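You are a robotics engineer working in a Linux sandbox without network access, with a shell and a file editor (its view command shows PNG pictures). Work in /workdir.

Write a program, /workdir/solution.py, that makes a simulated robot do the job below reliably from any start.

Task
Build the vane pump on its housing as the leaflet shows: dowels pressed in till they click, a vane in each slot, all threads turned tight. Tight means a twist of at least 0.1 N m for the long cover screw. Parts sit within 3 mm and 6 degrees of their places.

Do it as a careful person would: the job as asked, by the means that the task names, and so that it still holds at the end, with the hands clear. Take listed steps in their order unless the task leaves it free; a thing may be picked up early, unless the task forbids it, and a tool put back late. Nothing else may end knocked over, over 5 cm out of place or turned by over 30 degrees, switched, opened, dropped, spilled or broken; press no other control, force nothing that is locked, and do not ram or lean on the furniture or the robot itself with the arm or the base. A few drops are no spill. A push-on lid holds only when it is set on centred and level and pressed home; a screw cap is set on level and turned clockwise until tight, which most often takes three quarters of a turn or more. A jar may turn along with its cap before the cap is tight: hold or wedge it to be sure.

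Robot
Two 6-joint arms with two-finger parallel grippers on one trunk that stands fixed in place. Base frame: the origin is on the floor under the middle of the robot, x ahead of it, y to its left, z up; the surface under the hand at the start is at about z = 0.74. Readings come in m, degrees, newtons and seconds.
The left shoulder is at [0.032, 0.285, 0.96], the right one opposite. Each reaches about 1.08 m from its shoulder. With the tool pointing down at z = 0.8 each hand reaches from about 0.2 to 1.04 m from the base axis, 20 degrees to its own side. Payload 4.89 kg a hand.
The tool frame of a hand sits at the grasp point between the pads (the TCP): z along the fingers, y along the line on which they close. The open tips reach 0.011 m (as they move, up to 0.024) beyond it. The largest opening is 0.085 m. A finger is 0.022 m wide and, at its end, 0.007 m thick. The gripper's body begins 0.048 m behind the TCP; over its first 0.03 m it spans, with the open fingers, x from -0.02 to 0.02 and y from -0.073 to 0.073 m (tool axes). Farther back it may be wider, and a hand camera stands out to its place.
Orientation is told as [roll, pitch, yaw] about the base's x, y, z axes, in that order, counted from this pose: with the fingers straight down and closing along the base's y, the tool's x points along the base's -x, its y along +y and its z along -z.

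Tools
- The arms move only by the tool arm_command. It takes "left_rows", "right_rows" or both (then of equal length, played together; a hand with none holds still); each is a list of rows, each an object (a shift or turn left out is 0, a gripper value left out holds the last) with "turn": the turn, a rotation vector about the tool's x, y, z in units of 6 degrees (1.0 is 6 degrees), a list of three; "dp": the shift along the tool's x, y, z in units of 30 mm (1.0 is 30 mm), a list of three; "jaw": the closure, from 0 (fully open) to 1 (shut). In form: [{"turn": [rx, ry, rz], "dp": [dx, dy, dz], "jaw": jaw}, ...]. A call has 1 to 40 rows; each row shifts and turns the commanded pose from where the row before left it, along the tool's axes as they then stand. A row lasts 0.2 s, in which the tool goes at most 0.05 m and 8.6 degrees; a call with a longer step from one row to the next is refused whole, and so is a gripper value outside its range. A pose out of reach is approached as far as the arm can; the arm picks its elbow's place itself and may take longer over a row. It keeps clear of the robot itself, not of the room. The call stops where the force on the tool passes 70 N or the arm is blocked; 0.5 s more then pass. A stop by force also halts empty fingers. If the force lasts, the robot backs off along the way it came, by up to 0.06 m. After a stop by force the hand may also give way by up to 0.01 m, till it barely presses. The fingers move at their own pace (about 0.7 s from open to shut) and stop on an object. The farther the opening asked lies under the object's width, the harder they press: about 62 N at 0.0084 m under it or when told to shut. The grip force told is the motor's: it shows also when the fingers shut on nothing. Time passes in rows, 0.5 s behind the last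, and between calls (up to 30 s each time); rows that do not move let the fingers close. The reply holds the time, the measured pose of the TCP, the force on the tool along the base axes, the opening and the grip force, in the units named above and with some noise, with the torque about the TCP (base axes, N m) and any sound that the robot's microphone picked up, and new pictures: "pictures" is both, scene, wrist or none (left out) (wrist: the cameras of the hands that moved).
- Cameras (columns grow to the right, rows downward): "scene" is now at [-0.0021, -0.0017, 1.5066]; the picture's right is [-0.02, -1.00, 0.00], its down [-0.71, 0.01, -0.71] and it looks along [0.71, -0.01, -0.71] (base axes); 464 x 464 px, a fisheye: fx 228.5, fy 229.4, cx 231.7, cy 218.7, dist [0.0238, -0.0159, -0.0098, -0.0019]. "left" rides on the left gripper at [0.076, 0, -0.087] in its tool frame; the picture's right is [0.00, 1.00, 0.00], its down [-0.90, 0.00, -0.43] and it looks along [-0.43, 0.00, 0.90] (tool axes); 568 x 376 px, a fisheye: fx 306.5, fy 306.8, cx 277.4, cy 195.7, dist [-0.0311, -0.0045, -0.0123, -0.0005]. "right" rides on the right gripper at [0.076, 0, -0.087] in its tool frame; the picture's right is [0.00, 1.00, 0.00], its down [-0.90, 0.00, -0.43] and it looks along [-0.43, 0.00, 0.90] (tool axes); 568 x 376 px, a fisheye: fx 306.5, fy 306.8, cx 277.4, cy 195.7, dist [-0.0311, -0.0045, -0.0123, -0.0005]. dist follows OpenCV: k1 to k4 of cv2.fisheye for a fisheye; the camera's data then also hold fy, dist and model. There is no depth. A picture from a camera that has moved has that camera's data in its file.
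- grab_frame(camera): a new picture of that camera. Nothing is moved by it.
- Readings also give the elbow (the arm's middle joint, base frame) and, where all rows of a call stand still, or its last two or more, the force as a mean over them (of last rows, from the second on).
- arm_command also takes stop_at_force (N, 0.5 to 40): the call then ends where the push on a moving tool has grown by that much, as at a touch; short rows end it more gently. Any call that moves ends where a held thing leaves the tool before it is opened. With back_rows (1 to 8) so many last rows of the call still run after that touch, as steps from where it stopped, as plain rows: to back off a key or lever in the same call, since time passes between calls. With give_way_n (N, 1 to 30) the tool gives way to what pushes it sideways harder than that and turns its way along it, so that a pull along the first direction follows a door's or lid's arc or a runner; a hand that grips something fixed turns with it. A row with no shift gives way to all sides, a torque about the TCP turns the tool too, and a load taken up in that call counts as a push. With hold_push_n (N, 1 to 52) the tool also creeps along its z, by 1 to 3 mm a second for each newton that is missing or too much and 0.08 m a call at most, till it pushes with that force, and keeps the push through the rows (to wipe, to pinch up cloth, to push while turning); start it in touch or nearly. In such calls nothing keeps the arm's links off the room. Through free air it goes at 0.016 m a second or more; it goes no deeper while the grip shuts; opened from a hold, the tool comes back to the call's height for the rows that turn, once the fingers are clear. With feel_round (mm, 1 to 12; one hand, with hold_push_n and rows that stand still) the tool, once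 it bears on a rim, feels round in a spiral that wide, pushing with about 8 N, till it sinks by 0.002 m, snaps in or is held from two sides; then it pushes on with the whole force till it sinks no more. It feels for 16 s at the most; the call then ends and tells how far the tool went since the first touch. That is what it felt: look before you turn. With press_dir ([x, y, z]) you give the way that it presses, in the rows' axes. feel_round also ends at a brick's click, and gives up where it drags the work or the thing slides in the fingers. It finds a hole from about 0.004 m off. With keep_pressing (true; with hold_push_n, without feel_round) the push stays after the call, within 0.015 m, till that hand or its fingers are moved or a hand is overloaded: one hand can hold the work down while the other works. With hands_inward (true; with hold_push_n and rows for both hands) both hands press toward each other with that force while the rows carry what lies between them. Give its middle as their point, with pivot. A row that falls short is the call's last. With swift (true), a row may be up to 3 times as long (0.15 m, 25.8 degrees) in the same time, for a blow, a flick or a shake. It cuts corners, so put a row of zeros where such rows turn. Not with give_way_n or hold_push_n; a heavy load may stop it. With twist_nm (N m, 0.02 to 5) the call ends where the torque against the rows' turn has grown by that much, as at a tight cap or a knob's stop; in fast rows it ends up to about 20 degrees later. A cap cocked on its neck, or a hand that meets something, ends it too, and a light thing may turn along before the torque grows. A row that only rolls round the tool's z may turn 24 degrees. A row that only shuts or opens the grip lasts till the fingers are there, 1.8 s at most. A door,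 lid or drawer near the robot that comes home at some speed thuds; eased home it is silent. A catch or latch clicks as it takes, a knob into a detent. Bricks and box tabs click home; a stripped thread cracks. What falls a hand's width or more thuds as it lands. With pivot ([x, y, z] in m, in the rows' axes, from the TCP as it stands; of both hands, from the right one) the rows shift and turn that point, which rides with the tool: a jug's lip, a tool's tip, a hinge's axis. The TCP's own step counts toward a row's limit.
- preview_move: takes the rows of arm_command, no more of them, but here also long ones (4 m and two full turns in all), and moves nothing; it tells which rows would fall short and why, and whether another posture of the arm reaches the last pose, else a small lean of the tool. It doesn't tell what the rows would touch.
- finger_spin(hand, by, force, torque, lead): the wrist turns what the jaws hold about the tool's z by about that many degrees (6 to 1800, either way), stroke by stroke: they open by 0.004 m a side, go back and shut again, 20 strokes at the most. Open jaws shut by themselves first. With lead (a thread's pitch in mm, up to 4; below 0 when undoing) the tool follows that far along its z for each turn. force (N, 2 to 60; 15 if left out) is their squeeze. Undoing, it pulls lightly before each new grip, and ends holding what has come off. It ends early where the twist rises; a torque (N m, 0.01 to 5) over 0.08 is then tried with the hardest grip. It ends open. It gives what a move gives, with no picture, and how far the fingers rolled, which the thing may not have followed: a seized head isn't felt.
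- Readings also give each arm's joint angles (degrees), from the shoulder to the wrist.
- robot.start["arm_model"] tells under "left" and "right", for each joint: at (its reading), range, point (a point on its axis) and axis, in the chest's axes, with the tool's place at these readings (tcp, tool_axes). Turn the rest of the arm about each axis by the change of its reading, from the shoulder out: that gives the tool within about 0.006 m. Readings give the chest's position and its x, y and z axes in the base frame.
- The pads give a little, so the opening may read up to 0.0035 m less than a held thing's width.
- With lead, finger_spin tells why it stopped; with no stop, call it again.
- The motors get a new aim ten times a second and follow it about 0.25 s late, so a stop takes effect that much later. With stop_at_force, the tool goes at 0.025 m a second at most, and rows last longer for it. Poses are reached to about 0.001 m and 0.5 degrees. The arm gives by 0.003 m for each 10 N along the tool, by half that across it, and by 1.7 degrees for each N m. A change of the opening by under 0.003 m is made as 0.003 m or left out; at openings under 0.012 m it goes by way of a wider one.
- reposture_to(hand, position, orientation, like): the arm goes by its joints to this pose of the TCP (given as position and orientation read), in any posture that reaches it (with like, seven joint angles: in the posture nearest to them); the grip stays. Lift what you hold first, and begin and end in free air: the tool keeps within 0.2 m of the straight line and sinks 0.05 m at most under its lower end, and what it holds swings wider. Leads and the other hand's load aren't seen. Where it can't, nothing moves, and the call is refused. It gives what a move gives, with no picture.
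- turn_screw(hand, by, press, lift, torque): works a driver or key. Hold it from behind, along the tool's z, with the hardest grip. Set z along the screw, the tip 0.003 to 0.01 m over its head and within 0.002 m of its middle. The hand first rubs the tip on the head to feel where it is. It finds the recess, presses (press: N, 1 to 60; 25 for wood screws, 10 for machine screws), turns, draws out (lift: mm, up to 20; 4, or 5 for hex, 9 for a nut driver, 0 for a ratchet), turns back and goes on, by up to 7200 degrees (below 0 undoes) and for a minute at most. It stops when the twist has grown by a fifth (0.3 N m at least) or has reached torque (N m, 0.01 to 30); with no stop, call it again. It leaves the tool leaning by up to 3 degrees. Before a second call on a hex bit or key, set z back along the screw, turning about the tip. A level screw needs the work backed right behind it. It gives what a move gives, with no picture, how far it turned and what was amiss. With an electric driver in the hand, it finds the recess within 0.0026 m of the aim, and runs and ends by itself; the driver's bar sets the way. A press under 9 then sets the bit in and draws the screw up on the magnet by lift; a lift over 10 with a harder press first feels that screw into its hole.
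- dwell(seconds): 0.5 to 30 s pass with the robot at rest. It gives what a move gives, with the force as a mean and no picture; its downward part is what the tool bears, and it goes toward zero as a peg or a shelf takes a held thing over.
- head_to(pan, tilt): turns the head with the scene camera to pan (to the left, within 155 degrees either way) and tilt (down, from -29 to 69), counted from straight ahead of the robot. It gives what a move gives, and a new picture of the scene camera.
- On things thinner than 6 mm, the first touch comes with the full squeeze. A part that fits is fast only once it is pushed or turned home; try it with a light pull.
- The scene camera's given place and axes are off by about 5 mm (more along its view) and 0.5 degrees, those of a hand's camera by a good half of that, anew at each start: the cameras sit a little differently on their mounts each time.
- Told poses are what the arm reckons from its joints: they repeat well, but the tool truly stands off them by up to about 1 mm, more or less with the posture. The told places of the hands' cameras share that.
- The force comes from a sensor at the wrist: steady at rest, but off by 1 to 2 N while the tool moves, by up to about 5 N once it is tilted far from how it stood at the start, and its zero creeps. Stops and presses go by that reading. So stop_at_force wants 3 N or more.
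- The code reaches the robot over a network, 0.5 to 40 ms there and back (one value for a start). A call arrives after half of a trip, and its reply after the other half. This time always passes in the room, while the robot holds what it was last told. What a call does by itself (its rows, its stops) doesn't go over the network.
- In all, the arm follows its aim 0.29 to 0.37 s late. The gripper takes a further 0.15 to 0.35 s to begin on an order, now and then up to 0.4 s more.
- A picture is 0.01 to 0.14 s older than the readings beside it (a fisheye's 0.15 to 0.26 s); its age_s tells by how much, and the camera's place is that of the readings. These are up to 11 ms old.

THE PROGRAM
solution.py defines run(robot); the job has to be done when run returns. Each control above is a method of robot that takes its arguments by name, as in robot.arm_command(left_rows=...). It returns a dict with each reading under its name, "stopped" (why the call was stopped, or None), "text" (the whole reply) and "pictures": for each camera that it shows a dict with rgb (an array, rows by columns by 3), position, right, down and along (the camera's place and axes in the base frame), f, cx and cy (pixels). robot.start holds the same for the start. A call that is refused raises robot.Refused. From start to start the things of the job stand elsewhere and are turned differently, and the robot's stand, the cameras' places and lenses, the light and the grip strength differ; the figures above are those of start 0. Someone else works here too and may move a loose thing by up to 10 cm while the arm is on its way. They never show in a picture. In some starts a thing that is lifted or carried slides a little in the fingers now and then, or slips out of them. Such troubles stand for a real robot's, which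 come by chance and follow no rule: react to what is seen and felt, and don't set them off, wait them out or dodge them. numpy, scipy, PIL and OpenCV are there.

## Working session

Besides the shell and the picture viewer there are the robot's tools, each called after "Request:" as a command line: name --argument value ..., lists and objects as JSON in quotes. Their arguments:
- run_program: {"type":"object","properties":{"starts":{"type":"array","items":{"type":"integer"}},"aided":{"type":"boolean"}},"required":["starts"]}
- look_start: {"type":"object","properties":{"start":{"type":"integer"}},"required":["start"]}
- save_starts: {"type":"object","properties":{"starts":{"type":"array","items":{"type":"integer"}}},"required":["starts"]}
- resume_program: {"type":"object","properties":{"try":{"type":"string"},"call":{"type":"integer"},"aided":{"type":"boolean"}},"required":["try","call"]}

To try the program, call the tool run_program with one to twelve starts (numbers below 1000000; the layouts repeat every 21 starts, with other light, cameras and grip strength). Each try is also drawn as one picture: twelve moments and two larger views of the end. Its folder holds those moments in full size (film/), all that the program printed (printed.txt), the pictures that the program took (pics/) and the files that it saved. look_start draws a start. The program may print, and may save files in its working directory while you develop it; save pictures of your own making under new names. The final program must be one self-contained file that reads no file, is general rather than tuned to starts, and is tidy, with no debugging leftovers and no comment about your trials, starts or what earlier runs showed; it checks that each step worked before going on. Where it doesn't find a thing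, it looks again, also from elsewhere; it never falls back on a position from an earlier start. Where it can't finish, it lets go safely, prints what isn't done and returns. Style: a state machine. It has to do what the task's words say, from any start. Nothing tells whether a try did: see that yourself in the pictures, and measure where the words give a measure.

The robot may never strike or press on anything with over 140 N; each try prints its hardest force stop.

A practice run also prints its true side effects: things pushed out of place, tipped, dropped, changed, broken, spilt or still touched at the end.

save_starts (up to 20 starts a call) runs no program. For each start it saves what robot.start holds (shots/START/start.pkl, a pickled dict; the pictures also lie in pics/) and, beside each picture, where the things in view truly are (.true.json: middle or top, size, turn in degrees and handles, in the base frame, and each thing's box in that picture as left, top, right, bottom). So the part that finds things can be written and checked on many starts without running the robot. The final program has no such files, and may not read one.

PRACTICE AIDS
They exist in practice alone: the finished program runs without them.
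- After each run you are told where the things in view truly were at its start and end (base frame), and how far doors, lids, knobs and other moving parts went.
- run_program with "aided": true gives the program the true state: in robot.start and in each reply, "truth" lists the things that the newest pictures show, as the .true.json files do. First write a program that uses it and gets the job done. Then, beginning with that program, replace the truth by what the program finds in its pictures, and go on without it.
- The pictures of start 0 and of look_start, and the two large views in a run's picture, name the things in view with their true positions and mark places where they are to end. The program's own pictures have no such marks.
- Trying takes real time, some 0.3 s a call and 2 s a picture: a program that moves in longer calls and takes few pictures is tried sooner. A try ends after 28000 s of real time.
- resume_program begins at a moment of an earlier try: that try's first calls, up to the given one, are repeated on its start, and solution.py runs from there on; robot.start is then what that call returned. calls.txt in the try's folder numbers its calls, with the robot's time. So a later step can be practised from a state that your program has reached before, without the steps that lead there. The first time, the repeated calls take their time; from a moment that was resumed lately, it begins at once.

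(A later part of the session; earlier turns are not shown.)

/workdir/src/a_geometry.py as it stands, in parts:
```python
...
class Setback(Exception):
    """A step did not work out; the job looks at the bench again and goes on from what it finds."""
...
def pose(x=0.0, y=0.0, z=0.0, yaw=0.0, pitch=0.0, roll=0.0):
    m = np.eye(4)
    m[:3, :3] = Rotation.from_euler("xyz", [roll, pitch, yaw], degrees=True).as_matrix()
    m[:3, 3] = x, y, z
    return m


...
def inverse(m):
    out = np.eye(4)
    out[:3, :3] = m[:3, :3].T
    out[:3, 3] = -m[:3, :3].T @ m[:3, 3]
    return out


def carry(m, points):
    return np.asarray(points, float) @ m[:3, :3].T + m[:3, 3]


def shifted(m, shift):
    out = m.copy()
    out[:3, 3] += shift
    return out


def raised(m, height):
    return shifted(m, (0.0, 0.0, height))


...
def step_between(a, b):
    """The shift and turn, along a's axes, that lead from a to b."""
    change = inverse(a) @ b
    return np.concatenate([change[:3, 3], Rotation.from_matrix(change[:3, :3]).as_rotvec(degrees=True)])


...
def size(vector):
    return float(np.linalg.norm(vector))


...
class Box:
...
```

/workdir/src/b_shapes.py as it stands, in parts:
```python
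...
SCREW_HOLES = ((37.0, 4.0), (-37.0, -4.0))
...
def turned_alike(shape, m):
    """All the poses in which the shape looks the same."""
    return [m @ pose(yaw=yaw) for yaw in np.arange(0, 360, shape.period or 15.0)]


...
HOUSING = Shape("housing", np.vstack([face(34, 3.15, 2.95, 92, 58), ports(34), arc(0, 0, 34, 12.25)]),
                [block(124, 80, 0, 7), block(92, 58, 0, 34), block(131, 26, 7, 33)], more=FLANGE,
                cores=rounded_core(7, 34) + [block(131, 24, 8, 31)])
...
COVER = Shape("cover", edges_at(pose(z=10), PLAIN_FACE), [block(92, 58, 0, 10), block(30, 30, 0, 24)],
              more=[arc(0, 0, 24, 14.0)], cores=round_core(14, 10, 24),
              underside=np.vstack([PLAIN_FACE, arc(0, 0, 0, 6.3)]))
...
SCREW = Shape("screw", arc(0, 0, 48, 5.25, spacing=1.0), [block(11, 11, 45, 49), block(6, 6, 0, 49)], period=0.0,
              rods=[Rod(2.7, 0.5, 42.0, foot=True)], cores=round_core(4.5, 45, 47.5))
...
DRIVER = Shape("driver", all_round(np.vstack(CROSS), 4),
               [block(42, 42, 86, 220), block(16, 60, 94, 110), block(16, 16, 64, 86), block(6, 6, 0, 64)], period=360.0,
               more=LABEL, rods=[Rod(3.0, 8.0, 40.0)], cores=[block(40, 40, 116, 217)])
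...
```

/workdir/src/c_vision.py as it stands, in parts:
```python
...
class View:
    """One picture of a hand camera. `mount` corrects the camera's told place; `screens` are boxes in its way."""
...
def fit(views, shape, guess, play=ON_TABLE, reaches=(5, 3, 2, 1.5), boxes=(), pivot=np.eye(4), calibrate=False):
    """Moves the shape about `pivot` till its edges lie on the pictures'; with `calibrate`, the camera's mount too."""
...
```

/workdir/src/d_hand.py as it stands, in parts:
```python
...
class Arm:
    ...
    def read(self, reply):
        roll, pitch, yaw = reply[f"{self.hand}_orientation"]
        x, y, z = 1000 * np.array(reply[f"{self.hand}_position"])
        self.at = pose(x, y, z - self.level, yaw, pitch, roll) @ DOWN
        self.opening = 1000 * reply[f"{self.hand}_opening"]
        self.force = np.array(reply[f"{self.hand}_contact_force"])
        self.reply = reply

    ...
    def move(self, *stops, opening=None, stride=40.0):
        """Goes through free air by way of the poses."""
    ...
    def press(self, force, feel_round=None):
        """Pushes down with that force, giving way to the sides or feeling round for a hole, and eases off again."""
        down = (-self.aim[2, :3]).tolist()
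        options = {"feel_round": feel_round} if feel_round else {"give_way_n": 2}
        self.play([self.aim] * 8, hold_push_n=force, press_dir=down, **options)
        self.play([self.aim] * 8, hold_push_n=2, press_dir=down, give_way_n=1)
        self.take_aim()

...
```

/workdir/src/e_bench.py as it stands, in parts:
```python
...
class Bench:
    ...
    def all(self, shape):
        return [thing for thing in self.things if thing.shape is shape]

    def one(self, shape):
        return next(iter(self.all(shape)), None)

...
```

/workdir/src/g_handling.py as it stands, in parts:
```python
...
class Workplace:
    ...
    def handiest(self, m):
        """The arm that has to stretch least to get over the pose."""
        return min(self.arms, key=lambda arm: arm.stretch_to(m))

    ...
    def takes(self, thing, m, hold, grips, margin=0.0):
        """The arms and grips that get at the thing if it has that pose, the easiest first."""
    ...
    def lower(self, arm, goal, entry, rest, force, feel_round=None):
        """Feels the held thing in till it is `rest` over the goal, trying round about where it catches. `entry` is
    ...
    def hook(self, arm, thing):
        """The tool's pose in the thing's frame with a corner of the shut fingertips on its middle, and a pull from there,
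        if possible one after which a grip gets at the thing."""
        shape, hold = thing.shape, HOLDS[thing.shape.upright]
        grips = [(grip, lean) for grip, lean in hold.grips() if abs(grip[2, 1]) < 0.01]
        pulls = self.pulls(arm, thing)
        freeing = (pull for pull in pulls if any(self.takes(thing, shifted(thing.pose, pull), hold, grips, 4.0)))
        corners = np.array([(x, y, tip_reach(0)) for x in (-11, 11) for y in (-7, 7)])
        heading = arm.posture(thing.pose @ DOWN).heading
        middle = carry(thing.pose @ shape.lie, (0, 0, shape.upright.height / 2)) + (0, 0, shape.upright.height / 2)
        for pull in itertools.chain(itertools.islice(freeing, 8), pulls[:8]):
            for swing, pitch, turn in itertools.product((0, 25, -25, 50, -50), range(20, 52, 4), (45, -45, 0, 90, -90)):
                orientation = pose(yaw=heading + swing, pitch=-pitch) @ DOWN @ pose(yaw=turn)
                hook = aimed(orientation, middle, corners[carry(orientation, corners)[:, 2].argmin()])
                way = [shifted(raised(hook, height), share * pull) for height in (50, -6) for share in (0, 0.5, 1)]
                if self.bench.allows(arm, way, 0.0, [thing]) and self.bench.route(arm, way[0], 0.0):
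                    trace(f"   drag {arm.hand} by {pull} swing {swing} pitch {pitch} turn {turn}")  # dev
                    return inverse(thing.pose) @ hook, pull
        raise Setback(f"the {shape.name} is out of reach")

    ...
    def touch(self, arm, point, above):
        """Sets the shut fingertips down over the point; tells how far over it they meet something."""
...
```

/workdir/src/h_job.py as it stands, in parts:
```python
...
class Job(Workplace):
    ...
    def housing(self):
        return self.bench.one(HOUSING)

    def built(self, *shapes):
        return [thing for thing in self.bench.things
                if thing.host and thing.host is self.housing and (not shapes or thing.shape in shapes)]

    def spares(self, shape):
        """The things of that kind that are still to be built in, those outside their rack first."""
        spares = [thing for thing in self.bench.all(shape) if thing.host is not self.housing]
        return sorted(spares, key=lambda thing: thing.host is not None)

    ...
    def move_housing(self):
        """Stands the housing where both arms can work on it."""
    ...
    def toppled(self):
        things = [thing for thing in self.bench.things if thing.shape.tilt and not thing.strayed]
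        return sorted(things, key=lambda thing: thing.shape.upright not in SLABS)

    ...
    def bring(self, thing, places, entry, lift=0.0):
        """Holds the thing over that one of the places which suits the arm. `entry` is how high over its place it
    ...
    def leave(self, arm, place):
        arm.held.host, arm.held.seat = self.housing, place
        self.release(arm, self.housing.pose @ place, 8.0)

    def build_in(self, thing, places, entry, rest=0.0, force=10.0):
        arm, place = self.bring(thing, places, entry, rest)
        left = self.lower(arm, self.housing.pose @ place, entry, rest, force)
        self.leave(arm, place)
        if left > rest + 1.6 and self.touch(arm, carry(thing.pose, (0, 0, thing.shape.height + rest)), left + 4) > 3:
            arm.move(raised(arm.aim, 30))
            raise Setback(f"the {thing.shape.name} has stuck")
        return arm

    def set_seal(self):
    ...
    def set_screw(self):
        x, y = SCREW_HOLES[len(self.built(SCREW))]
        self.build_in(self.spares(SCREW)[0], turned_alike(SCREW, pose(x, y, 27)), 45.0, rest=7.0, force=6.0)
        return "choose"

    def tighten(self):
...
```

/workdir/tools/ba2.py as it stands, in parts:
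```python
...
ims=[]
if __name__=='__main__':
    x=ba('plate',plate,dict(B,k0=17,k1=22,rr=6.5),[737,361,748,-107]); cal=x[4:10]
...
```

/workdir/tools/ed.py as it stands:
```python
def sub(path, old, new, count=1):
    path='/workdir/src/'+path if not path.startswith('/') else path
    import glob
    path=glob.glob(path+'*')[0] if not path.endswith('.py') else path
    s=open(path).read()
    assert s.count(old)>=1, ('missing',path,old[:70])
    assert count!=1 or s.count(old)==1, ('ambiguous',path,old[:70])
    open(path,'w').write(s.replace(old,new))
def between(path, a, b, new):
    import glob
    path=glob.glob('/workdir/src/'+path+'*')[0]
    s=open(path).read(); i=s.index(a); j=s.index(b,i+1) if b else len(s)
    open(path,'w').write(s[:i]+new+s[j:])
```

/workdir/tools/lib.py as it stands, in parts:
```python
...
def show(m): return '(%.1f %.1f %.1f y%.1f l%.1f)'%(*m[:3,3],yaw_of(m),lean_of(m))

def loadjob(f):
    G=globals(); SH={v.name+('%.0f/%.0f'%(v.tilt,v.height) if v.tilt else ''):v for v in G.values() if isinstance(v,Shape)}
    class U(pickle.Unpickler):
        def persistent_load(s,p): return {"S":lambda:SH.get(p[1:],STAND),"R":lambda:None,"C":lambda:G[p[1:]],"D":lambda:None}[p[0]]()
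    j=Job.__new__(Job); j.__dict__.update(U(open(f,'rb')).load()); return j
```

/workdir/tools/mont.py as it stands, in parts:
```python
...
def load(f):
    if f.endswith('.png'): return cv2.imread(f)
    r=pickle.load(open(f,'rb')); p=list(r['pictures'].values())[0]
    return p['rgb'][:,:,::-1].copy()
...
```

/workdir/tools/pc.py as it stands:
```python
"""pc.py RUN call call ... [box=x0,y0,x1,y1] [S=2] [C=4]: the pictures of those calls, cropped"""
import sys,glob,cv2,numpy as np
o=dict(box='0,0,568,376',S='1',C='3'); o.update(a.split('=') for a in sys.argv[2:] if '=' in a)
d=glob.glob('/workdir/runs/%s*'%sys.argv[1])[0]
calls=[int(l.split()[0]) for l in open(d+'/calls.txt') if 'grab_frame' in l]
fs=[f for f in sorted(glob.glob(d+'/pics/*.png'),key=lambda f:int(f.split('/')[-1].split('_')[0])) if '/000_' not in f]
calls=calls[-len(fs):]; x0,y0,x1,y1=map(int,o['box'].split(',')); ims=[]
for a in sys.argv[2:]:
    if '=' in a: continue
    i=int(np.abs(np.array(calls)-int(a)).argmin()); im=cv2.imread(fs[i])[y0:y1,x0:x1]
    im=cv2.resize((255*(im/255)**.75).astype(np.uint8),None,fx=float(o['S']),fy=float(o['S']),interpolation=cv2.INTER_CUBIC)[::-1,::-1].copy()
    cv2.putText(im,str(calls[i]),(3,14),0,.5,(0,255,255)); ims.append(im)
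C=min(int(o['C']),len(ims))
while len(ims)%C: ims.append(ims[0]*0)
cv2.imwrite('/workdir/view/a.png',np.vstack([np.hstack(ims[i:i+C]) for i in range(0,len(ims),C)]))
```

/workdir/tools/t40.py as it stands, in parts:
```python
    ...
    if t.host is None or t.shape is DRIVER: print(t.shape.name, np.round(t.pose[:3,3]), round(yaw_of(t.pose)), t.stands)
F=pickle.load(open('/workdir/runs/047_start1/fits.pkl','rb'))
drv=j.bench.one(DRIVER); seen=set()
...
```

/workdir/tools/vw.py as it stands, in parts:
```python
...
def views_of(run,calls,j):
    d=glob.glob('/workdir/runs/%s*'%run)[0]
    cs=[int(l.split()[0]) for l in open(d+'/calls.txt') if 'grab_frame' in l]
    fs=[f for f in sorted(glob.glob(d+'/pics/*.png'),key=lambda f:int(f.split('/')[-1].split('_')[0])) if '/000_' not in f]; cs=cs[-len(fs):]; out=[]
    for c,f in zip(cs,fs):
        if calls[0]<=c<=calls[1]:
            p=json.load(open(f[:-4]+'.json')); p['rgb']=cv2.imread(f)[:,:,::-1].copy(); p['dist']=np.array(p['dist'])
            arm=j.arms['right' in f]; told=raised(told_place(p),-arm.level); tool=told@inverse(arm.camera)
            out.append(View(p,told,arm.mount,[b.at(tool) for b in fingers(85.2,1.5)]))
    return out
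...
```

```bash
cd /workdir; cat > /tmp/e2.py <<'E'
exec(open('/workdir/tools/ed.py').read())
sub('h','''        left = self.lower(arm, self.housing.pose @ place, entry, rest, force)
        self.leave(arm, place)
        if left > rest + 1.6 and self.touch(arm, carry(thing.pose, (0, 0, thing.shape.height + rest)), left + 4) > 3:
            arm.move(raised(arm.aim, 30))
            raise Setback(f"the {thing.shape.name} has stuck")
        return arm
''','''        self.lower(arm, self.housing.pose @ place, entry, rest, force)
        self.leave(arm, place)
        return arm
''')
sub('h','''        x, y = SCREW_HOLES[len(self.built(SCREW))]
        self.build_in(self.spares(SCREW)[0], turned_alike(SCREW, pose(x, y, 27)), 45.0, rest=7.0, force=6.0)
        return "choose"
''','''        """Stands a screw on its thread. One that jams on the way down is let go and nudged the rest of the way."""
        screw = self.spares(SCREW)[0]
        x, y = SCREW_HOLES[len(self.built(SCREW))]
        arm, place = self.bring(screw, turned_alike(SCREW, pose(x, y, 27)), 45.0, lift=7.0)
        left = self.lower(arm, self.housing.pose @ place, 45.0, 7.0, 6.0)
        self.leave(arm, place)
        if left > 9.0:
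            if self.touch(arm, carry(screw.pose, (0, 0, 55)), left) > 3.0:
                arm.press(15)
            arm.move(raised(arm.aim, 30))
        return "choose"
''')
E
python /tmp/e2.py 2>&1 | tail -3 | cut -c1-200
cat > tools/t53.py <<'E'
exec(open('/workdir/tools/lib.py').read())
trace=print
for f,sh in (('055_start15/snap_0514_set_cover',COVER),('055_start3/snap_0554_stand_up',None),('055_start3/snap_0269_stand_up',None),('055_start8/snap_0202_stand_up',None),(sorted(glob.glob('/workdir/runs/053_start47/snap_*move_housing.pkl'))[0][14:-4],HOUSING)):
    j=loadjob('/workdir/runs/%s.pkl'%f)
    th=j.bench.one(sh) if sh else j.toppled()[0]
    t=time.time(); print(f,show(th.pose))
    try: j.hook(j.handiest(th.pose),th)
    except Setback as e: print(e)
    print('  %.1f s'%(time.time()-t))
E
OMP_NUM_THREADS=1 python tools/t53.py 2>&1 | tail -30 | cut -c1-200; grep -E "drag|locate housing" runs/055_start5/log.txt | head | cut -c1-150
```

```text
055_start15/snap_0514_set_cover (972.8 -424.8 740.0 y114.6 l0.0)
   drag right by [ 0. 20.  0.] swing -25 pitch 32 turn 45
  0.7 s
055_start3/snap_0554_stand_up (744.7 -70.6 740.0 y59.6 l0.0)
   drag right by [  10. -100.    0.] swing 0 pitch 20 turn 45
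  0.2 s
055_start3/snap_0269_stand_up (755.3 7.7 740.0 y88.8 l0.0)
   drag left by [60. 70.  0.] swing 0 pitch 20 turn 45
  0.2 s
055_start8/snap_0202_stand_up (765.7 -38.1 740.0 y94.8 l0.0)
   drag right by [ 40. -40.   0.] swing 0 pitch 20 turn 45
  0.2 s
053_start47/snap_0071_move_housing (984.8 11.0 740.0 y83.8 l0.0)
   drag left by [-40. 100.   0.] swing 0 pitch 28 turn 45
  0.6 s
  84 #32     drag left by [-20.  90.   0.] pitch 28 turn 45
  86 #33     locate housing (985.3 11.1 739.7 y82.7 l0.0) moved [ 0.57 -1.53  1.08] sup 0.98 seen 0.82
  91 #34     locate housing (974.0 78.7 739.7 y86.7 l0.0) moved [-21.09 -11.53   4.05] sup 0.99 seen 0.82
  91 #34     drag left by [-10.  20.   0.] pitch 20 turn 45
  93 #35     locate housing (973.7 78.8 739.8 y86.7 l0.0) moved [ 0.07  0.3  -0.04] sup 0.97 seen 0.84
  98 #36     locate housing (971.9 92.8 739.7 y87.9 l0.0) moved [-5.56 -8.47  1.23] sup 0.98 seen 0.82
 100 #37     locate housing (971.5 92.5 739.8 y87.9 l0.0) moved [-0.33  0.4  -0.01] sup 0.97 seen 0.83
 102 #38     locate housing (971.5 92.4 740.1 y87.8 l0.0) moved [-0.09 -0.03 -0.15] sup 0.99 seen 0.80
 120 #87     locate housing (917.8 112.1 739.9 y89.9 l0.0) moved [-0.03 -0.3  -0.07] sup 0.92 seen 0.90
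 122 #88     locate housing (917.5 112.0 739.9 y89.9 l0.0) moved [-0.05  0.29  0.01] sup 0.95 seen 0.86
```

```bash
cd /workdir; cat > /tmp/e3.py <<'E'
exec(open('/workdir/tools/ed.py').read())
sub('g','''        freeing = (pull for pull in pulls if any(self.takes(thing, shifted(thing.pose, pull), hold, grips, 4.0)))
''','''        freeing = (pull for pull in pulls  # the thing may lag behind the fingers
                   if all(any(self.takes(thing, shifted(thing.pose, pull * (1 - lag / size(pull))), hold, grips))
                          for lag in (18.0, 0.0)))
''')
E
python /tmp/e3.py;  OMP_NUM_THREADS=1 python tools/t53.py 2>&1 | tail -30 | cut -c1-200; cat build.py | head -40; cat dev/stop.py dev/s1.py
```

```text
055_start15/snap_0514_set_cover (972.8 -424.8 740.0 y114.6 l0.0)
   drag right by [ 0. 30.  0.] swing -25 pitch 32 turn 45
  0.8 s
055_start3/snap_0554_stand_up (744.7 -70.6 740.0 y59.6 l0.0)
   drag right by [  10. -100.    0.] swing 0 pitch 20 turn 45
  0.2 s
055_start3/snap_0269_stand_up (755.3 7.7 740.0 y88.8 l0.0)
   drag left by [60. 70.  0.] swing 0 pitch 20 turn 45
  0.2 s
055_start8/snap_0202_stand_up (765.7 -38.1 740.0 y94.8 l0.0)
   drag right by [ 40. -40.   0.] swing 0 pitch 20 turn 45
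  0.2 s
053_start47/snap_0071_move_housing (984.8 11.0 740.0 y83.8 l0.0)
   drag left by [-50. 100.   0.] swing 0 pitch 28 turn 45
  0.8 s
#!/usr/bin/env python
"""build.py final | dev [snapshot.pkl [state]] [+extra.py]"""
import sys,glob,re,base64,zlib,os
src=''.join(open(f).read() for f in sorted(glob.glob('/workdir/src/[a-y]_*.py')))
args=[a for a in sys.argv[1:] if a[0] not in '+-']
if args[0]=='final':
    src=''.join(l for l in src.splitlines(True) if not l.rstrip().endswith('# dev'))
else:
    src+=open('/workdir/dev/hooks.py').read()
    src+='VERBOSE=%r\n'%('-q' not in sys.argv)
    if len(args)>1:
        m=re.search(r'snap_(\d+)_(\w+)\.pkl',args[1])
        src+='RESUME=(%d,%r,%r)\n'%(int(m[1]),args[2] if len(args)>2 else m[2],base64.b64encode(zlib.compress(open(args[1],'rb').read())).decode())
        print('resume: try',os.path.basename(os.path.dirname(args[1])),'call',int(m[1]))
    else: src+='RESUME=None\n'
    for a in sys.argv[1:]:
        if a[0]=='+': src+=open(a[1:]).read()
compile(src,'solution.py','exec')
open('/workdir/solution.py','w').write(src)
_choose = Job.choose
def _ch(self):
    s = _choose(self)
    _S["chosen"] = _S.get("chosen", 0) + s.startswith(("set_", "tighten"))
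    return "done" if _S["chosen"] > STOP_AFTER else s
Job.choose = _ch
STOP_AFTER=1
```

```bash
cd /workdir; ./build.py dev runs/055_start15/snap_0514_set_cover.pkl -q
```

```text
resume: try 055_start15 call 514
```

Request:
resume_program --try "055_start15" --call 514 --aided true

```text
start 15: the program ran to its end; ended at 2503 s after 593 calls; force stops 0; side effects: none; picture: runs/056_start15/film.png
truly, at the start (base frame, m): vane pump housing middle [0.921, -0.104, 0.757], turned 18.0 degrees; lip seal middle [0.732, -0.165, 0.744], turned 106.0 degrees; bronze port plate middle [0.773, 0.049, 0.744], turned 25.0 degrees; cam ring middle [0.764, 0.21, 0.75], turned -27.0 degrees; slotted rotor middle [0.926, 0.03, 0.765], turned 84.0 degrees; carbon vane middle [0.84, -0.18, 0.754], turned 0.0 degrees; carbon vane middle [0.84, -0.22, 0.754], turned 0.0 degrees; carbon vane middle [0.84, -0.26, 0.754], turned 0.0 degrees; carbon vane middle [0.88, -0.18, 0.754], turned 0.0 degrees; carbon vane middle [0.88, -0.22, 0.754], turned 0.0 degrees; carbon vane middle [0.88, -0.26, 0.754], turned 0.0 degrees; vane pump cover middle [0.991, -0.338, 0.752], turned -66.0 degrees; stepped dowel middle [0.87, 0.258, 0.776], turned -90.0 degrees; stepped dowel middle [0.87, 0.224, 0.776], turned -90.0 degrees; long cover screw middle [0.87, -0.33, 0.768], turned -90.0 degrees; long cover screw middle [0.87, -0.37, 0.768], turned -90.0 degrees
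truly, at the end (base frame, m): vane pump housing middle [0.673, -0.05, 0.757], turned 89.0 degrees; lip seal middle [0.673, -0.05, 0.77], turned 107.0 degrees; bronze port plate middle [0.673, -0.05, 0.778], turned 89.0 degrees; cam ring middle [0.673, -0.05, 0.792], turned -91.0 degrees; carbon vane middle [0.66, -0.057, 0.792], turned 30.0 degrees; carbon vane middle [0.661, -0.042, 0.792], turned -30.0 degrees; carbon vane middle [0.673, -0.064, 0.792], turned 89.0 degrees; carbon vane middle [0.673, -0.035, 0.792], turned -90.0 degrees; carbon vane middle [0.686, -0.057, 0.792], turned 150.0 degrees; carbon vane middle [0.687, -0.041, 0.792], turned 30.0 degrees; vane pump cover middle [0.673, -0.049, 0.814], turned 89.0 degrees; stepped dowel middle [0.656, -0.083, 0.787], turned -105.0 degrees; stepped dowel middle [0.689, -0.016, 0.787], turned -106.0 degrees; long cover screw middle [0.669, -0.013, 0.792], turned -79.0 degrees; long cover screw middle [0.676, -0.087, 0.798], turned 105.0 degrees
tighten: the screw does not get tight
recover: the driver does not go in
recover: the driver does not go in
recover: the driver does not go in
recover: the driver does not go in
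recover: the driver does not go in
recover: the driver does not go in
Not done: screw not fast
```

```bash
cd /workdir; grep -vE "settle" runs/056_start15/log.txt | cut -c1-190 | sed -n '1,12p'; echo ...; grep -vE "settle" runs/056_start15/log.txt | awk '/== tighten/{f=1} f' | cut -c1-260 | head -64
```

```text
 514 #-1  == set_cover  t=0 cpu=1
 514 #-1     drag right by [ 0. 30.  0.] swing -25 pitch 32 turn 45
 517 #0      locate cover (972.8 -425.3 740.1 y114.6 l0.0) moved [-0.46  0.17 -0.05] sup 0.94 seen 1.00
 520 #0         [arm_command] None the right forearm leant on something, up to 5 N
 521 #0         [arm_command] None the right forearm leant on something, up to 7 N
 522 #1      locate cover (973.5 -398.1 740.1 y114.7 l0.0) moved [-2.86  0.59  0.16] sup 0.92 seen 1.00
 524 #2      locate cover (973.3 -398.2 740.0 y114.7 l0.0) moved [ 0.05  0.14 -0.07] sup 0.91 seen 0.90
 526 #3      locate cover (973.5 -398.0 740.3 y114.7 l0.0) moved [ 0.08 -0.21  0.03] sup 0.94 seen 0.85
 528 #3      gripped cover opening 58.0 54.0 N off [-0.02  0.    0.55 -0.    0.1  -0.  ] F [ 0.6 -3.   0.7]
 531 #3      over [ 0.07 -0.19  0.1   0.08  0.    0.14] F [ 3.  -1.2 -2.4] open 58.0
 534 #3      plan right take (760.0 -360.0 761.7 y-0.0 l0.0) put (672.3 -49.9 823.7 y89.5 l0.0)
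 536 #4      locate cover (760.8 -359.6 740.1 y-179.9 l0.0) moved [-0.75 -0.43  0.12] sup 0.99 seen 1.00
...
 590 #55  == tighten  t=1039 cpu=5
 590 #55     plan right take (849.7 -469.3 948.6 y0.0 l0.0) put (668.8 -13.0 1030.6 y29.5 l0.0)
 592 #56     locate driver (854.5 -466.3 746.0 y-14.8 l0.0) moved [  4.86   2.99 -14.84] sup 0.74 seen 0.71
 594 #57     locate driver (854.7 -466.9 746.0 y-13.5 l0.0) moved [ 0.32 -0.56  1.32] sup 0.65 seen 0.71
 597 #57     gripped driver opening 43.2 54.5 N off [-0.22  0.    0.41 -0.    0.3   0.  ] F [ 0.  -1.2  0.6]
 600 #58     pump [ 0.57  0.08 -0.07] sup 0.85 seen 0.84
 600 #65     in hand driver -0.1 1.00 of [0.45 0.4  0.27 0.25 0.3  0.29 0.21]
 602 #72     in hand driver 1.7 1.00 of [0.3  0.35 0.26 0.23 0.25 0.25 0.18]
 607 #72        [turn_screw] the bit has found no recess turned: 0.0
 608 #79     in hand driver 0.1 1.00 of [0.68 0.55 0.52 0.45 0.54 0.47 0.42]
 608 #79     over [-4.41 -2.54  0.06  0.9  -1.1   0.05] F [ 0.3  0.5 -2.4] open 42.0
 611 #79        [turn_screw] the bit has found no recess turned: 0.0
 612 #86     in hand driver 0.2 1.00 of [0.57 0.51 0.39 0.31 0.45 0.42 0.39]
 612 #86     over [-4.16  0.73  0.16  0.9  -1.2   0.05] F [ 0.2  0.5 -2.6] open 42.0
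 615 #86        [turn_screw] the bit has found no recess turned: 0.0
 616 #93     in hand driver 2.2 1.00 of [0.6  0.65 0.51 0.51 0.55 0.5  0.49]
 616 #93     over [-3.07 -3.71 -0.04  0.2  -1.5   0.05] F [ 0.5  0.2 -2.9] open 42.0
 619 #93        [turn_screw] the twist has grown heard: click | turned: 0.0
 620 #100    in hand driver 1.8 1.00 of [0.58 0.59 0.45 0.56 0.59 0.51 0.48]
 620 #100    over [ 6.9   0.47 -2.16  0.02 -2.2   1.24] F [ 0.4 -0.2 -4.7] open 42.0
 621 #100 == tighten  t=1363 cpu=6
 623 #101    pump [-0.04  0.04 -0.16] sup 0.87 seen 0.83
 623 #108    in hand driver 0.0 1.00 of [0.66 0.6  0.48 0.47 0.5  0.51 0.48]
 625 #115    in hand driver 0.0 1.00 of [0.67 0.58 0.45 0.52 0.45 0.51 0.5 ]
 627 #115       [turn_screw] the bit has found no recess turned: 0.0
 628 #122    in hand driver -0.1 1.00 of [0.63 0.58 0.49 0.52 0.55 0.5  0.49]
 628 #122    over [-2.14 -1.59 -0.03  0.5  -1.5  -0.09] F [ 0.3  0.4 -2.9] open 42.0
 631 #122       [turn_screw] the bit has found no recess turned: 0.0
 632 #129    in hand driver -0.0 1.00 of [0.63 0.56 0.47 0.43 0.49 0.46 0.42]
 632 #129    over [-2.1   0.68  0.03 -0.   -2.1  -0.1 ] F [ 0.5  0.  -3.2] open 42.0
 635 #129       [turn_screw] the bit has found no recess turned: 0.0
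 636 #136    in hand driver -0.0 1.00 of [0.61 0.57 0.48 0.45 0.48 0.45 0.45]
 636 #136    over [-1.56 -3.99 -0.07 -0.2  -2.1  -0.1 ] F [ 0.5 -0.1 -3.1] open 42.0
 639 #136       [turn_screw] the bit has found no recess turned: 0.0
 640 #143    in hand driver -0.1 1.00 of [0.58 0.57 0.4  0.47 0.55 0.49 0.46]
 640 #143    over [ 0.38  0.3  -0.08  0.3  -2.    0.01] F [ 0.3 -0.1 -2.6] open 42.0
 643 #143       [turn_screw] the bit has found no recess turned: 0.0
 644 #150    in hand driver -0.0 1.00 of [0.62 0.52 0.44 0.48 0.54 0.49 0.49]
 644 #150    over [-4.64 -0.9  -0.18 -0.2  -2.   -0.  ] F [ 0.9 -0.2 -2.5] open 42.0
 645 #150 !! tighten: the screw does not get tight
 645 #150 == recover  t=1768 cpu=7
 647 #157    in hand driver 1.6 1.00 of [0.54 0.58 0.37 0.35 0.36 0.45 0.45]
 647 #158    locate driver's stand (849.8 -470.0 740.0 y0.1 l0.0) moved [ 0.08 -0.7   0.14] sup 0.87 seen 0.43
 649 #158    over [ 3.10e-01  6.00e-02  6.42e+01  1.00e-01  0.00e+00 -1.40e-01] F [ 0.3  0.2 -1.6] open 42.0
 650 #165    in hand driver 1.6 1.00 of [0.51 0.52 0.32 0.31 0.3  0.41 0.34]
 650 #165    over [ 3.10e-01  6.00e-02  6.42e+01  1.00e-01  0.00e+00 -1.40e-01] F [ 0.3  0.2 -1.6] open 42.0
 652 #165    over [ 6.10e-01 -4.00e-02  6.42e+01  1.00e-01  0.00e+00 -1.40e-01] F [0.3 0.1 0.3] open 42.0
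 657 #165    over [-0.19  0.92 64.    0.2   0.   -0.14] F [ 0.6 -0.1 -1.4] open 42.0
 658 #172    in hand driver -0.0 1.00 of [0.53 0.52 0.34 0.35 0.29 0.4  0.37]
 658 #172    over [-0.19  0.92 64.    0.2   0.   -0.14] F [ 0.6 -0.1 -1.4] open 42.0
 660 #172    over [-0.54  0.67 64.    0.1   0.1  -0.14] F [ 0.7 -0.3 -2.2] open 42.0
 666 #172    over [ 1.00e-02 -6.80e-01  6.41e+01  2.00e-01  0.00e+00 -1.40e-01] F [ 0.2 -0.1 -1.3] open 42.0
 667 #179    in hand driver 1.5 1.00 of [0.51 0.53 0.37 0.34 0.3  0.4  0.34]
 667 #179    over [ 1.00e-02 -6.80e-01  6.41e+01  2.00e-01  0.00e+00 -1.40e-01] F [ 0.2 -0.1 -1.3] open 42.0
 669 #179    over [-0.34 -0.94 64.1   0.1   0.1  -0.14] F [0.3 0.1 0.1] open 42.0
 672 #179    over [ 0.7   0.89 63.81 -0.    0.4   0.36] F [ 0.5  0.1 -2.1] open 42.0
 673 #186    in hand driver -0.0 1.00 of [0.58 0.53 0.37 0.35 0.35 0.44 0.42]
 673 #186    over [ 0.7   0.89 63.81 -0.    0.4   0.36] F [ 0.5  0.1 -2.1] open 42.0
 675 #186    over [ 0.55  0.99 63.81 -0.    0.5   0.36] F [0.4 0.2 0.3] open 42.0
 680 #186    over [-0.69 -0.08 64.    0.2  -0.2   0.16] F [ 0.4 -0.2 -1.7] open 42.0
 681 #193    in hand driver -0.0 1.00 of [0.48 0.44 0.34 0.31 0.24 0.32 0.34]
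 681 #193    over [-0.69 -0.08 64.    0.2  -0.2   0.16] F [ 0.4 -0.2 -1.7] open 42.0
 683 #193    over [-9.4e-01  2.0e-02  6.4e+01  2.0e-01 -1.0e-01  1.6e-01] F [ 0.6 -0.1 -2.1] open 42.0
 688 #193    over [ 0.85 -0.74 64.1   0.1   0.3   0.16] F [ 0.4  0.3 -1.1] open 42.0
```

```bash
cd /workdir; grep -h "in hand driver" runs/053*/log.txt | cut -c10-90 | awk 'NR%6==1' | head -9; grep -h "leant on" runs/04*/log.txt runs/05*/log.txt | cut -c1-120 | sort | uniq -c | head; grep -l "leant on" runs/*/log.txt | tr '\n' ' '; OMP_NUM_THREADS=1 python tools/pc.py 056_start15 517 592 600 602 623 647 C=3 box=100,0,468,376 S=1.2; sed -n '/^def fit/,/^def search/p' src/c_vision.py | head -75
```

```text
    in hand driver -0.4 1.00 of [0.92 0.67 0.61 0.62 0.61 0.54 0.5 ]
    in hand driver -0.2 1.00 of [0.88 0.74 0.65 0.66 0.64 0.53 0.5 ]
    in hand driver -0.6 1.00 of [0.93 0.81 0.63 0.64 0.63 0.61 0.53]
    in hand driver -0.0 1.00 of [0.97 0.8  0.6  0.62 0.64 0.59 0.57]
    in hand driver -0.3 1.00 of [0.79 0.7  0.66 0.5  0.52 0.46 0.45]
    in hand driver 0.0 1.00 of [0.95 0.79 0.7  0.63 0.61 0.62 0.55]
    in hand driver 0.2 1.00 of [0.79 0.71 0.67 0.51 0.55 0.55 0.5 ]
    in hand driver -0.4 1.00 of [0.95 0.75 0.61 0.62 0.64 0.62 0.58]
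    in hand driver -0.3 1.00 of [0.96 0.75 0.61 0.66 0.64 0.62 0.56]
      1  520 #0         [arm_command] None the right forearm leant on something, up to 5 N
      1  521 #0         [arm_command] None the right forearm leant on something, up to 7 N
      1  586 #293       [arm_command] None the right forearm leant on something, up to 13 N
      1  587 #293       [arm_command] None the right forearm leant on something, up to 15 N
      1  588 #293       [arm_command] None the right forearm leant on something, up to 14 N
runs/033_start15/log.txt runs/047_start4/log.txt runs/056_start15/log.txt def fit(views, shape, guess, play=ON_TABLE, reaches=(5, 3, 2, 1.5), boxes=(), pivot=np.eye(4), calibrate=False):
    """Moves the shape about `pivot` till its edges lie on the pictures'; with `calibrate`, the camera's mount too."""
    mount = views[0].mount
    spread = np.concatenate([play, MOUNT_PLAY] if calibrate else [play])
    unknown = np.concatenate([np.zeros(6), mount])[:len(spread)]
    start, back = guess @ pivot, inverse(pivot)

    def misses(x, traces):
        m = nudged(start, x[:6]) @ back
        return np.concatenate([
            ((view.pixels(carry(m, points), nudged(view.told, x[6:]) if calibrate else None) - uv) * normal).sum(1)
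            for view, points, uv, normal in traces])

    def traced(reach):
        m = nudged(start, unknown[:6]) @ back
        cores = [core.at(m) for core in shape.cores] + list(boxes)
        traces, counts, shares = [], [], [0.0]
        for view in views:
            own = shape.seen_from(carry(inverse(m), view.frame[:3, 3]))
            edges = edges_at(m, own)
            seen = view.sees(edges[:, :3], cores)
            if seen.sum() >= 6:
                uv, normal, found = view.trace(edges[seen], reach)
                traces.append((view, own[seen][found, :3], uv[found], normal[found]))
                counts.append(seen.sum())
                shares.append(seen.mean())
        return traces if sum(len(uv) for _, _, uv, _ in traces) >= 6 else None, sum(counts), max(shares)

    for reach in reaches:
        traces, _, seen = traced(reach)
        if not traces:
            return Match(guess, 0.0, seen)
        miss = misses(unknown, traces)
        slopes = np.stack([(misses(unknown + 0.01 * e, traces) - miss) / 0.01 for e in np.eye(len(spread))], 1)
        change = np.zeros(len(spread))
        for _ in range(6):
            weight = 1 / (1 + ((miss + slopes @ change) / (0.3 * reach)) ** 2) ** 2
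            normal_matrix = slopes.T @ (slopes * weight[:, None]) + np.diag(spread ** -2.0)
            change = -np.linalg.solve(normal_matrix, slopes.T @ (weight * miss) + unknown / spread ** 2)
        unknown = unknown + change
        if calibrate:
            mount[:] = unknown[6:]
    traces, count, seen = traced(2.5)
    m = nudged(start, unknown[:6]) @ back
    if not shape.period:
        m = m @ pose(yaw=-step_between(guess, m)[5])
    return Match(m, (np.abs(misses(unknown, traces)) < 1.6).sum() / count if traces else 0.0, seen)


def plan_grid(xs, ys, z, cell):
    x, y = np.meshgrid(np.arange(*xs, cell), np.arange(*ys, cell), indexing="ij")
    return np.stack([x, y, np.full_like(x, z)], -1)


def edge_field(views, grid):
    """Per grid point, the direction of the edge that the views agree on, as a complex number of twice its angle."""
    total, weights = 0.0, 1e-9
    for view in views:
        image, seen = view.plan(grid)
        gx, gy = (cv2.Scharr(image, cv2.CV_32F, *order) / 32 for order in ((0, 1), (1, 0)))
        doubled = (gx * gx - gy * gy).sum(-1) + 2j * (gx * gy).sum(-1)
        offset = view.frame[:3, 3] - grid
        weight = seen * (100 * offset[..., 2] / (offset ** 2).sum(-1)) ** 2
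        total = total + weight * doubled / (np.abs(doubled) + 200)
        weights = weights + weight
    return (total / weights).astype(np.complex64)


def search(views, shape, xs, ys, base=TABLE, cell=1.5, count=4, possible=None):
```

View /workdir/view/a.png

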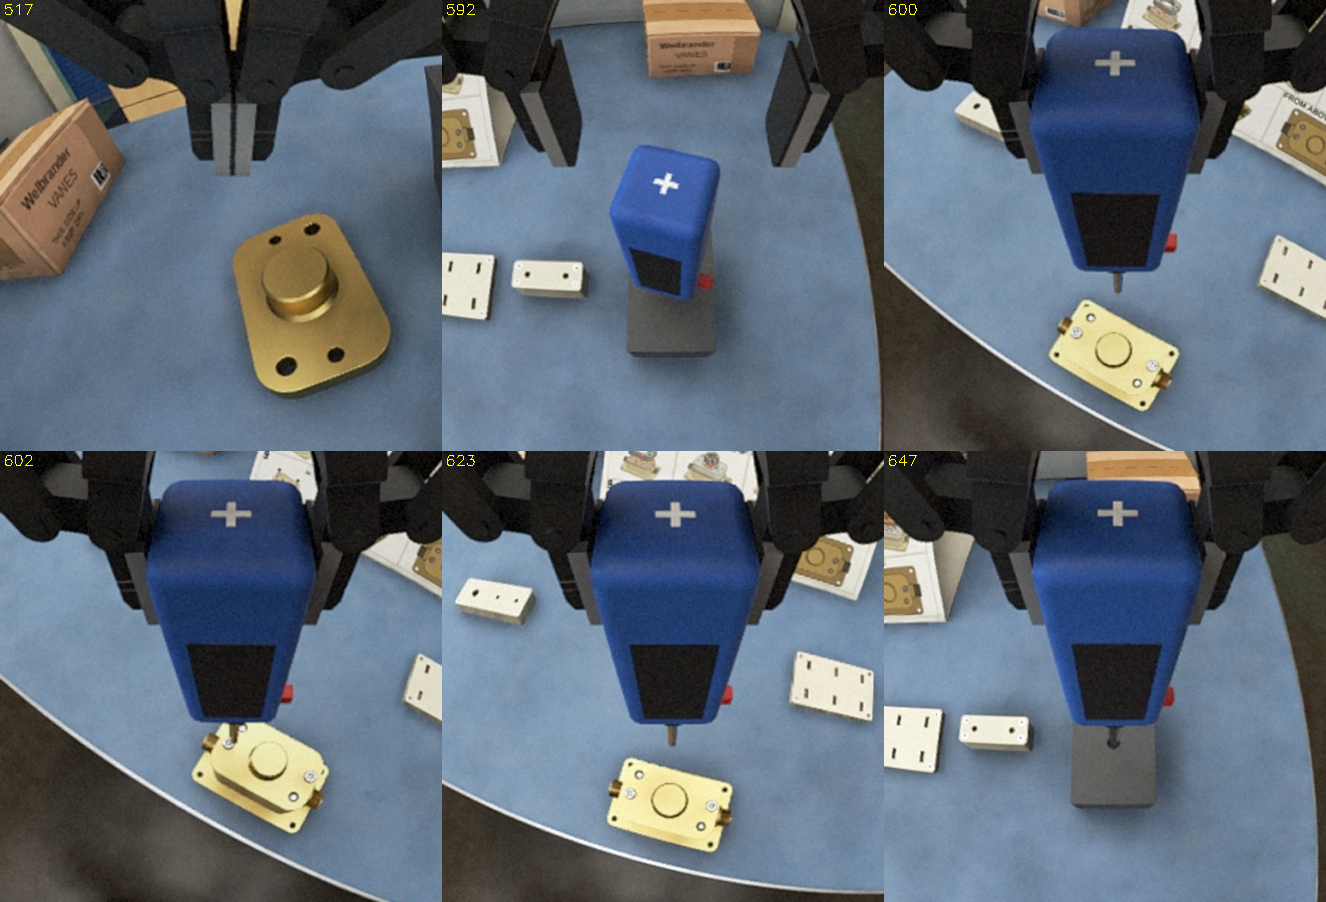

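```bash
cd /workdir; cat tools/vw.py | cut -c1-250; sed -n '/^class Rod/,/^class Shape/p' src/b_shapes.py; cat > tools/t54.py <<'E'
exec(open('/workdir/tools/lib.py').read()); exec(open('/workdir/tools/vw.py').read())
import os
def cases(run,name):
    d='/workdir/runs/'+run
    F=[f for f in pickle.load(open(d+'/fits.pkl','rb')) if f['shape']['name']==name and tuple(f['k'].get('play',()))==(0.3,0.3,1.0,0.3,0.3,0.3)]
    cs=[int(l.split()[0]) for l in open(d+'/calls.txt') if 'grab_frame' in l]
    fs=[f for f in sorted(glob.glob(d+'/pics/*.png'),key=lambda f:int(f.split('/')[-1].split('_')[0])) if '/000_' not in f]; cs=cs[-len(fs):]
    import json
    for f in F[::7]:
        v=f['views'][0]; fn=fs[cs.index(v['call'])]; p=json.load(open(fn[:-4]+'.json')); p['rgb']=cv2.imread(fn)[:,:,::-1]
        yield v['call'],View(p,v['told'],v['mount'],[Box(*b) for b in v['screens']]),f['guess'],[Box(*b) for b in f['k']['boxes']]
if __name__=='__main__':
  for run in sys.argv[1:]:
    print(run)
    for c,v,g,boxes in list(cases(run,'driver'))[:9]:
        piv=pose(z=200)
        ms=[fit([v],DRIVER,g@piv@pose(pitch=a)@inverse(piv),(1.5,0.5,1.5,1.0,2.0,1.0),(4,3,2,1.5),boxes,piv) for a in (-3,-1.5,0,1.5,3)]
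        b=max(ms,key=lambda m:m.support)
        print('  ',c,np.round(step_between(g,b.pose),1),np.round([m.support for m in ms],2),np.round([step_between(g,m.pose)[0] for m in ms],1))
E
OMP_NUM_THREADS=1 python tools/t54.py 056_start15 053_start42 053_start43 053_start44 053_start45 2>&1 | tail -50 | cut -c1-170
```

```text
from lies import *
def views_of(run,calls,j):
    d=glob.glob('/workdir/runs/%s*'%run)[0]
    cs=[int(l.split()[0]) for l in open(d+'/calls.txt') if 'grab_frame' in l]
    fs=[f for f in sorted(glob.glob(d+'/pics/*.png'),key=lambda f:int(f.split('/')[-1].split('_')[0])) if '/000_' not in f]; cs=cs[-len(fs):]; out=[]
    for c,f in zip(cs,fs):
        if calls[0]<=c<=calls[1]:
            p=json.load(open(f[:-4]+'.json')); p['rgb']=cv2.imread(f)[:,:,::-1].copy(); p['dist']=np.array(p['dist'])
            arm=j.arms['right' in f]; told=raised(told_place(p),-arm.level); tool=told@inverse(arm.camera)
            out.append(View(p,told,arm.mount,[b.at(tool) for b in fingers(85.2,1.5)]))
    return out
def say(r,n=4): print("; ".join(f"{s.tilt:.0f}/{s.height:.0f} ({m.pose[0,3]:.0f} {m.pose[1,3]:.0f} {m.pose[2,3]:.0f} y{yaw_of(m.pose):.0f}) {m.support:.2f}/{m.score:.2f}" for m,s in r[:n]))
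class Rod:
    """A cylinder on the z axis of `frame`. Its outline depends on where it is seen from."""
    radius: float
    bottom: float
    top: float
    foot: bool = False  # whether its lower rim stands out
    crown: bool = False  # whether its upper rim does
    frame: np.ndarray = field(default_factory=pose)

    def outline(self, eye):
        x, y, z = carry(inverse(self.frame), eye)
        toward = np.degrees(np.arctan2(y, x))
        spread = np.degrees(np.arccos(min(self.radius / (np.hypot(x, y) + 1e-9), 1.0)))
        side = line((self.radius, 0, self.bottom), (self.radius, 0, self.top), 2.0)
        edges = [edges_at(pose(yaw=toward + turn), side) for turn in (-spread, spread)]
        for shown, height, facing in ((self.foot, self.bottom, z < self.bottom), (self.crown, self.top, z > self.top)):
            if shown:
                half = 180 if facing else 80
                edges.append(arc(0, 0, height, self.radius, toward - half, toward + half, spacing=max(1.2, self.radius / 7)))
        return edges_at(self.frame, np.vstack(edges))


@dataclass(eq=False)
class Shape:
056_start15
   600 [-6.8 -3.3  0.3 -1.   1.7 -1.1] [0.93 0.92 0.91 0.93 0.92] [-6.8 -6.7 -7.4 -7.6 -7.9]
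   602 [-7.1 -3.2  0.3 -1.   1.8 -1. ] [0.92 0.93 0.91 0.91 0.86] [-6.7 -7.1 -7.4 -7.7 -8.2]
   608 [-7.  -1.4  0.4 -0.4  1.6 -0.3] [0.95 0.92 0.92 0.89 0.89] [-7.  -7.2 -7.4 -7.5 -7.7]
   612 [-6.8 -1.2  0.7 -0.4  1.4 -0.6] [0.91 0.86 0.86 0.86 0.65] [ -6.8  -7.4  -7.8  -7.9 -10.8]
   616 [-8.  -0.4  0.4 -0.1  1.9 -0.3] [0.89 0.88 0.85 0.87 0.86] [-8.  -8.2 -8.5 -8.7 -9. ]
   620 [-8.9 -0.2  0.4 -0.1  2.2 -0.3] [0.91 0.91 0.91 0.91 0.9 ] [-8.9 -9.  -9.2 -9.4 -9.6]
   623 [-8.7 -0.3  0.5 -0.1  2.1 -0.4] [0.97 0.95 0.94 0.93 0.92] [-8.7 -8.9 -9.  -9.2 -9.4]
   625 [-8.6 -0.3  0.5 -0.1  2.  -0.4] [0.96 0.95 0.93 0.92 0.89] [-8.6 -8.8 -9.  -9.2 -9.4]
   628 [-9.1 -0.1  0.6 -0.   2.2 -0.3] [0.92 0.88 0.88 0.89 0.89] [-9.1 -9.2 -9.4 -9.5 -9.7]
053_start42
   521 [ 0.6  0.7  0.6  0.1 -0.2  0.4] [0.75 0.93 0.93 0.75 0.76] [ 2.6  0.6  0.5 -6.1 -6.2]
   523 [ 0.5  0.9  0.5  0.3 -0.1 -0.1] [0.67 0.89 0.9  0.81 0.78] [ 2.6  0.6  0.5 -6.  -6.1]
   526 [ 0.6  0.9  0.6  0.3 -0.1 -0.1] [0.74 0.94 0.93 0.79 0.79] [ 2.6  0.6  0.5 -6.1 -6.1]
   529 [ 0.4  0.7  0.5  0.2 -0.1 -0.3] [0.74 0.94 0.95 0.76 0.8 ] [ 2.4  0.6  0.4 -6.1 -6.2]
   531 [ 0.6  0.9  0.6  0.3 -0.1 -0.1] [0.73 0.93 0.92 0.84 0.78] [ 2.5  0.6  0.5 -6.1 -6.2]
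   534 [ 0.6  0.7  0.6  0.2 -0.1 -0.3] [0.74 0.93 0.93 0.75 0.77] [ 2.6  0.6  0.4 -6.  -6.2]
   537 [ 0.4  0.7  0.6  0.2 -0.1 -0.3] [0.73 0.91 0.9  0.77 0.78] [ 2.5  0.4  0.3 -6.1 -6.2]
053_start43
   512 [-1.7  1.2  0.6  0.3  0.4  0.4] [0.81 0.91 0.91 0.9  0.73] [ 0.  -1.7 -1.9 -2.  -8.5]
   514 [-1.7  1.2  0.6  0.3  0.4  0.5] [0.81 0.89 0.88 0.89 0.75] [ 0.1 -1.7 -1.7 -1.8 -8.7]
   517 [-2.1  0.4  0.3  0.1  0.6 -0.2] [0.8  0.91 0.9  0.92 0.85] [-0.  -1.8 -1.9 -2.1 -8.7]
   520 [-1.8  0.5  0.6  0.1  0.4 -0.2] [0.81 0.93 0.93 0.92 0.76] [-0.1 -1.8 -1.9 -2.1 -8.8]
   522 [-2.   0.9  0.4  0.2  0.5  0.1] [0.81 0.89 0.87 0.91 0.74] [-0.1 -1.7 -1.9 -2.  -8.6]
   525 [-2.1  0.3  0.6  0.1  0.5 -0.3] [0.79 0.92 0.93 0.81 0.82] [-0.2 -1.9 -2.1 -8.7 -8.9]
   528 [-2.   1.1  0.6  0.3  0.5  0.3] [0.8  0.92 0.91 0.9  0.85] [-0.2 -2.  -2.1 -2.2 -9.1]
   536 [-2.3  1.5  0.6  0.4  0.5  0.5] [0.8  0.88 0.89 0.88 0.75] [-0.3 -2.1 -2.3 -2.9 -9. ]
053_start44
   401 [-0.7  1.4 -0.5  0.5  0.2  0.5] [0.97 0.99 0.93 0.93 0.78] [-0.5 -0.7 -1.1 -1.3 -8.2]
   403 [ 0.1  1.3  0.1  0.4 -0.2  0.3] [0.99 0.96 0.94 0.93 0.84] [ 0.1 -0.3 -0.5 -0.7 -7.8]
   408 [-0.5  1.4 -0.2  0.4  0.1  0.4] [0.95 0.95 0.95 0.94 0.85] [-0.5 -0.7 -0.8 -0.9 -7.9]
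   411 [-0.8  1.2 -0.4  0.4  0.2  0.3] [0.95 0.96 0.97 0.96 0.71] [-0.4 -0.7 -0.8 -0.9 -7.9]
   413 [-0.5  1.4 -0.2  0.4  0.1  0.3] [0.95 0.94 0.92 0.92 0.75] [-0.5 -0.7 -0.8 -0.9 -8. ]
   416 [-0.4  1.4  0.   0.4 -0.   0.3] [0.96 0.95 0.95 0.95 0.9 ] [-0.4 -0.5 -0.7 -0.9 -7.8]
   419 [-0.3  0.8 -0.   0.3 -0.   0.1] [0.96 0.95 0.96 0.96 0.85] [-0.3 -0.6 -0.8 -0.9 -8.3]
053_start45
   419 [-1.   1.7  0.5  0.5 -0.   0.2] [0.95 0.96 0.96 0.96 0.75] [-1.  -1.  -1.1 -1.4 -8.9]
   421 [-0.9  1.7  0.5  0.5 -0.1  0.2] [0.95 0.95 0.95 0.83 0.85] [-0.9 -1.  -1.1 -8.4 -8.7]
   425 [-1.   1.7  0.4  0.5 -0.   0. ] [0.94 0.92 0.91 0.8  0.85] [-1.  -1.2 -1.6 -8.4 -8.8]
   428 [-1.2  1.   0.2  0.3  0.1 -0.3] [0.97 0.95 0.95 0.95 0.75] [-1.2 -1.4 -1.8 -1.9 -9. ]
   430 [-1.3  0.7  0.1  0.2  0.1 -0.4] [0.97 0.95 0.95 0.95 0.81] [-1.3 -1.5 -1.7 -1.9 -8.4]
   433 [-1.5  0.6  0.1  0.2  0.2 -0.5] [0.95 0.94 0.95 0.95 0.88] [-1.5 -1.7 -1.9 -2.1 -9.3]
   436 [-1.4  0.7  0.3  0.2  0.1 -0.5] [0.98 0.95 0.95 0.95 0.87] [-1.4 -1.6 -1.8 -1.9 -9.1]
   442 [-1.   1.8  0.5  0.5 -0.1  0.3] [0.91 0.91 0.9  0.91 0.72] [-1.  -1.1 -1.3 -1.8 -8.8]
```

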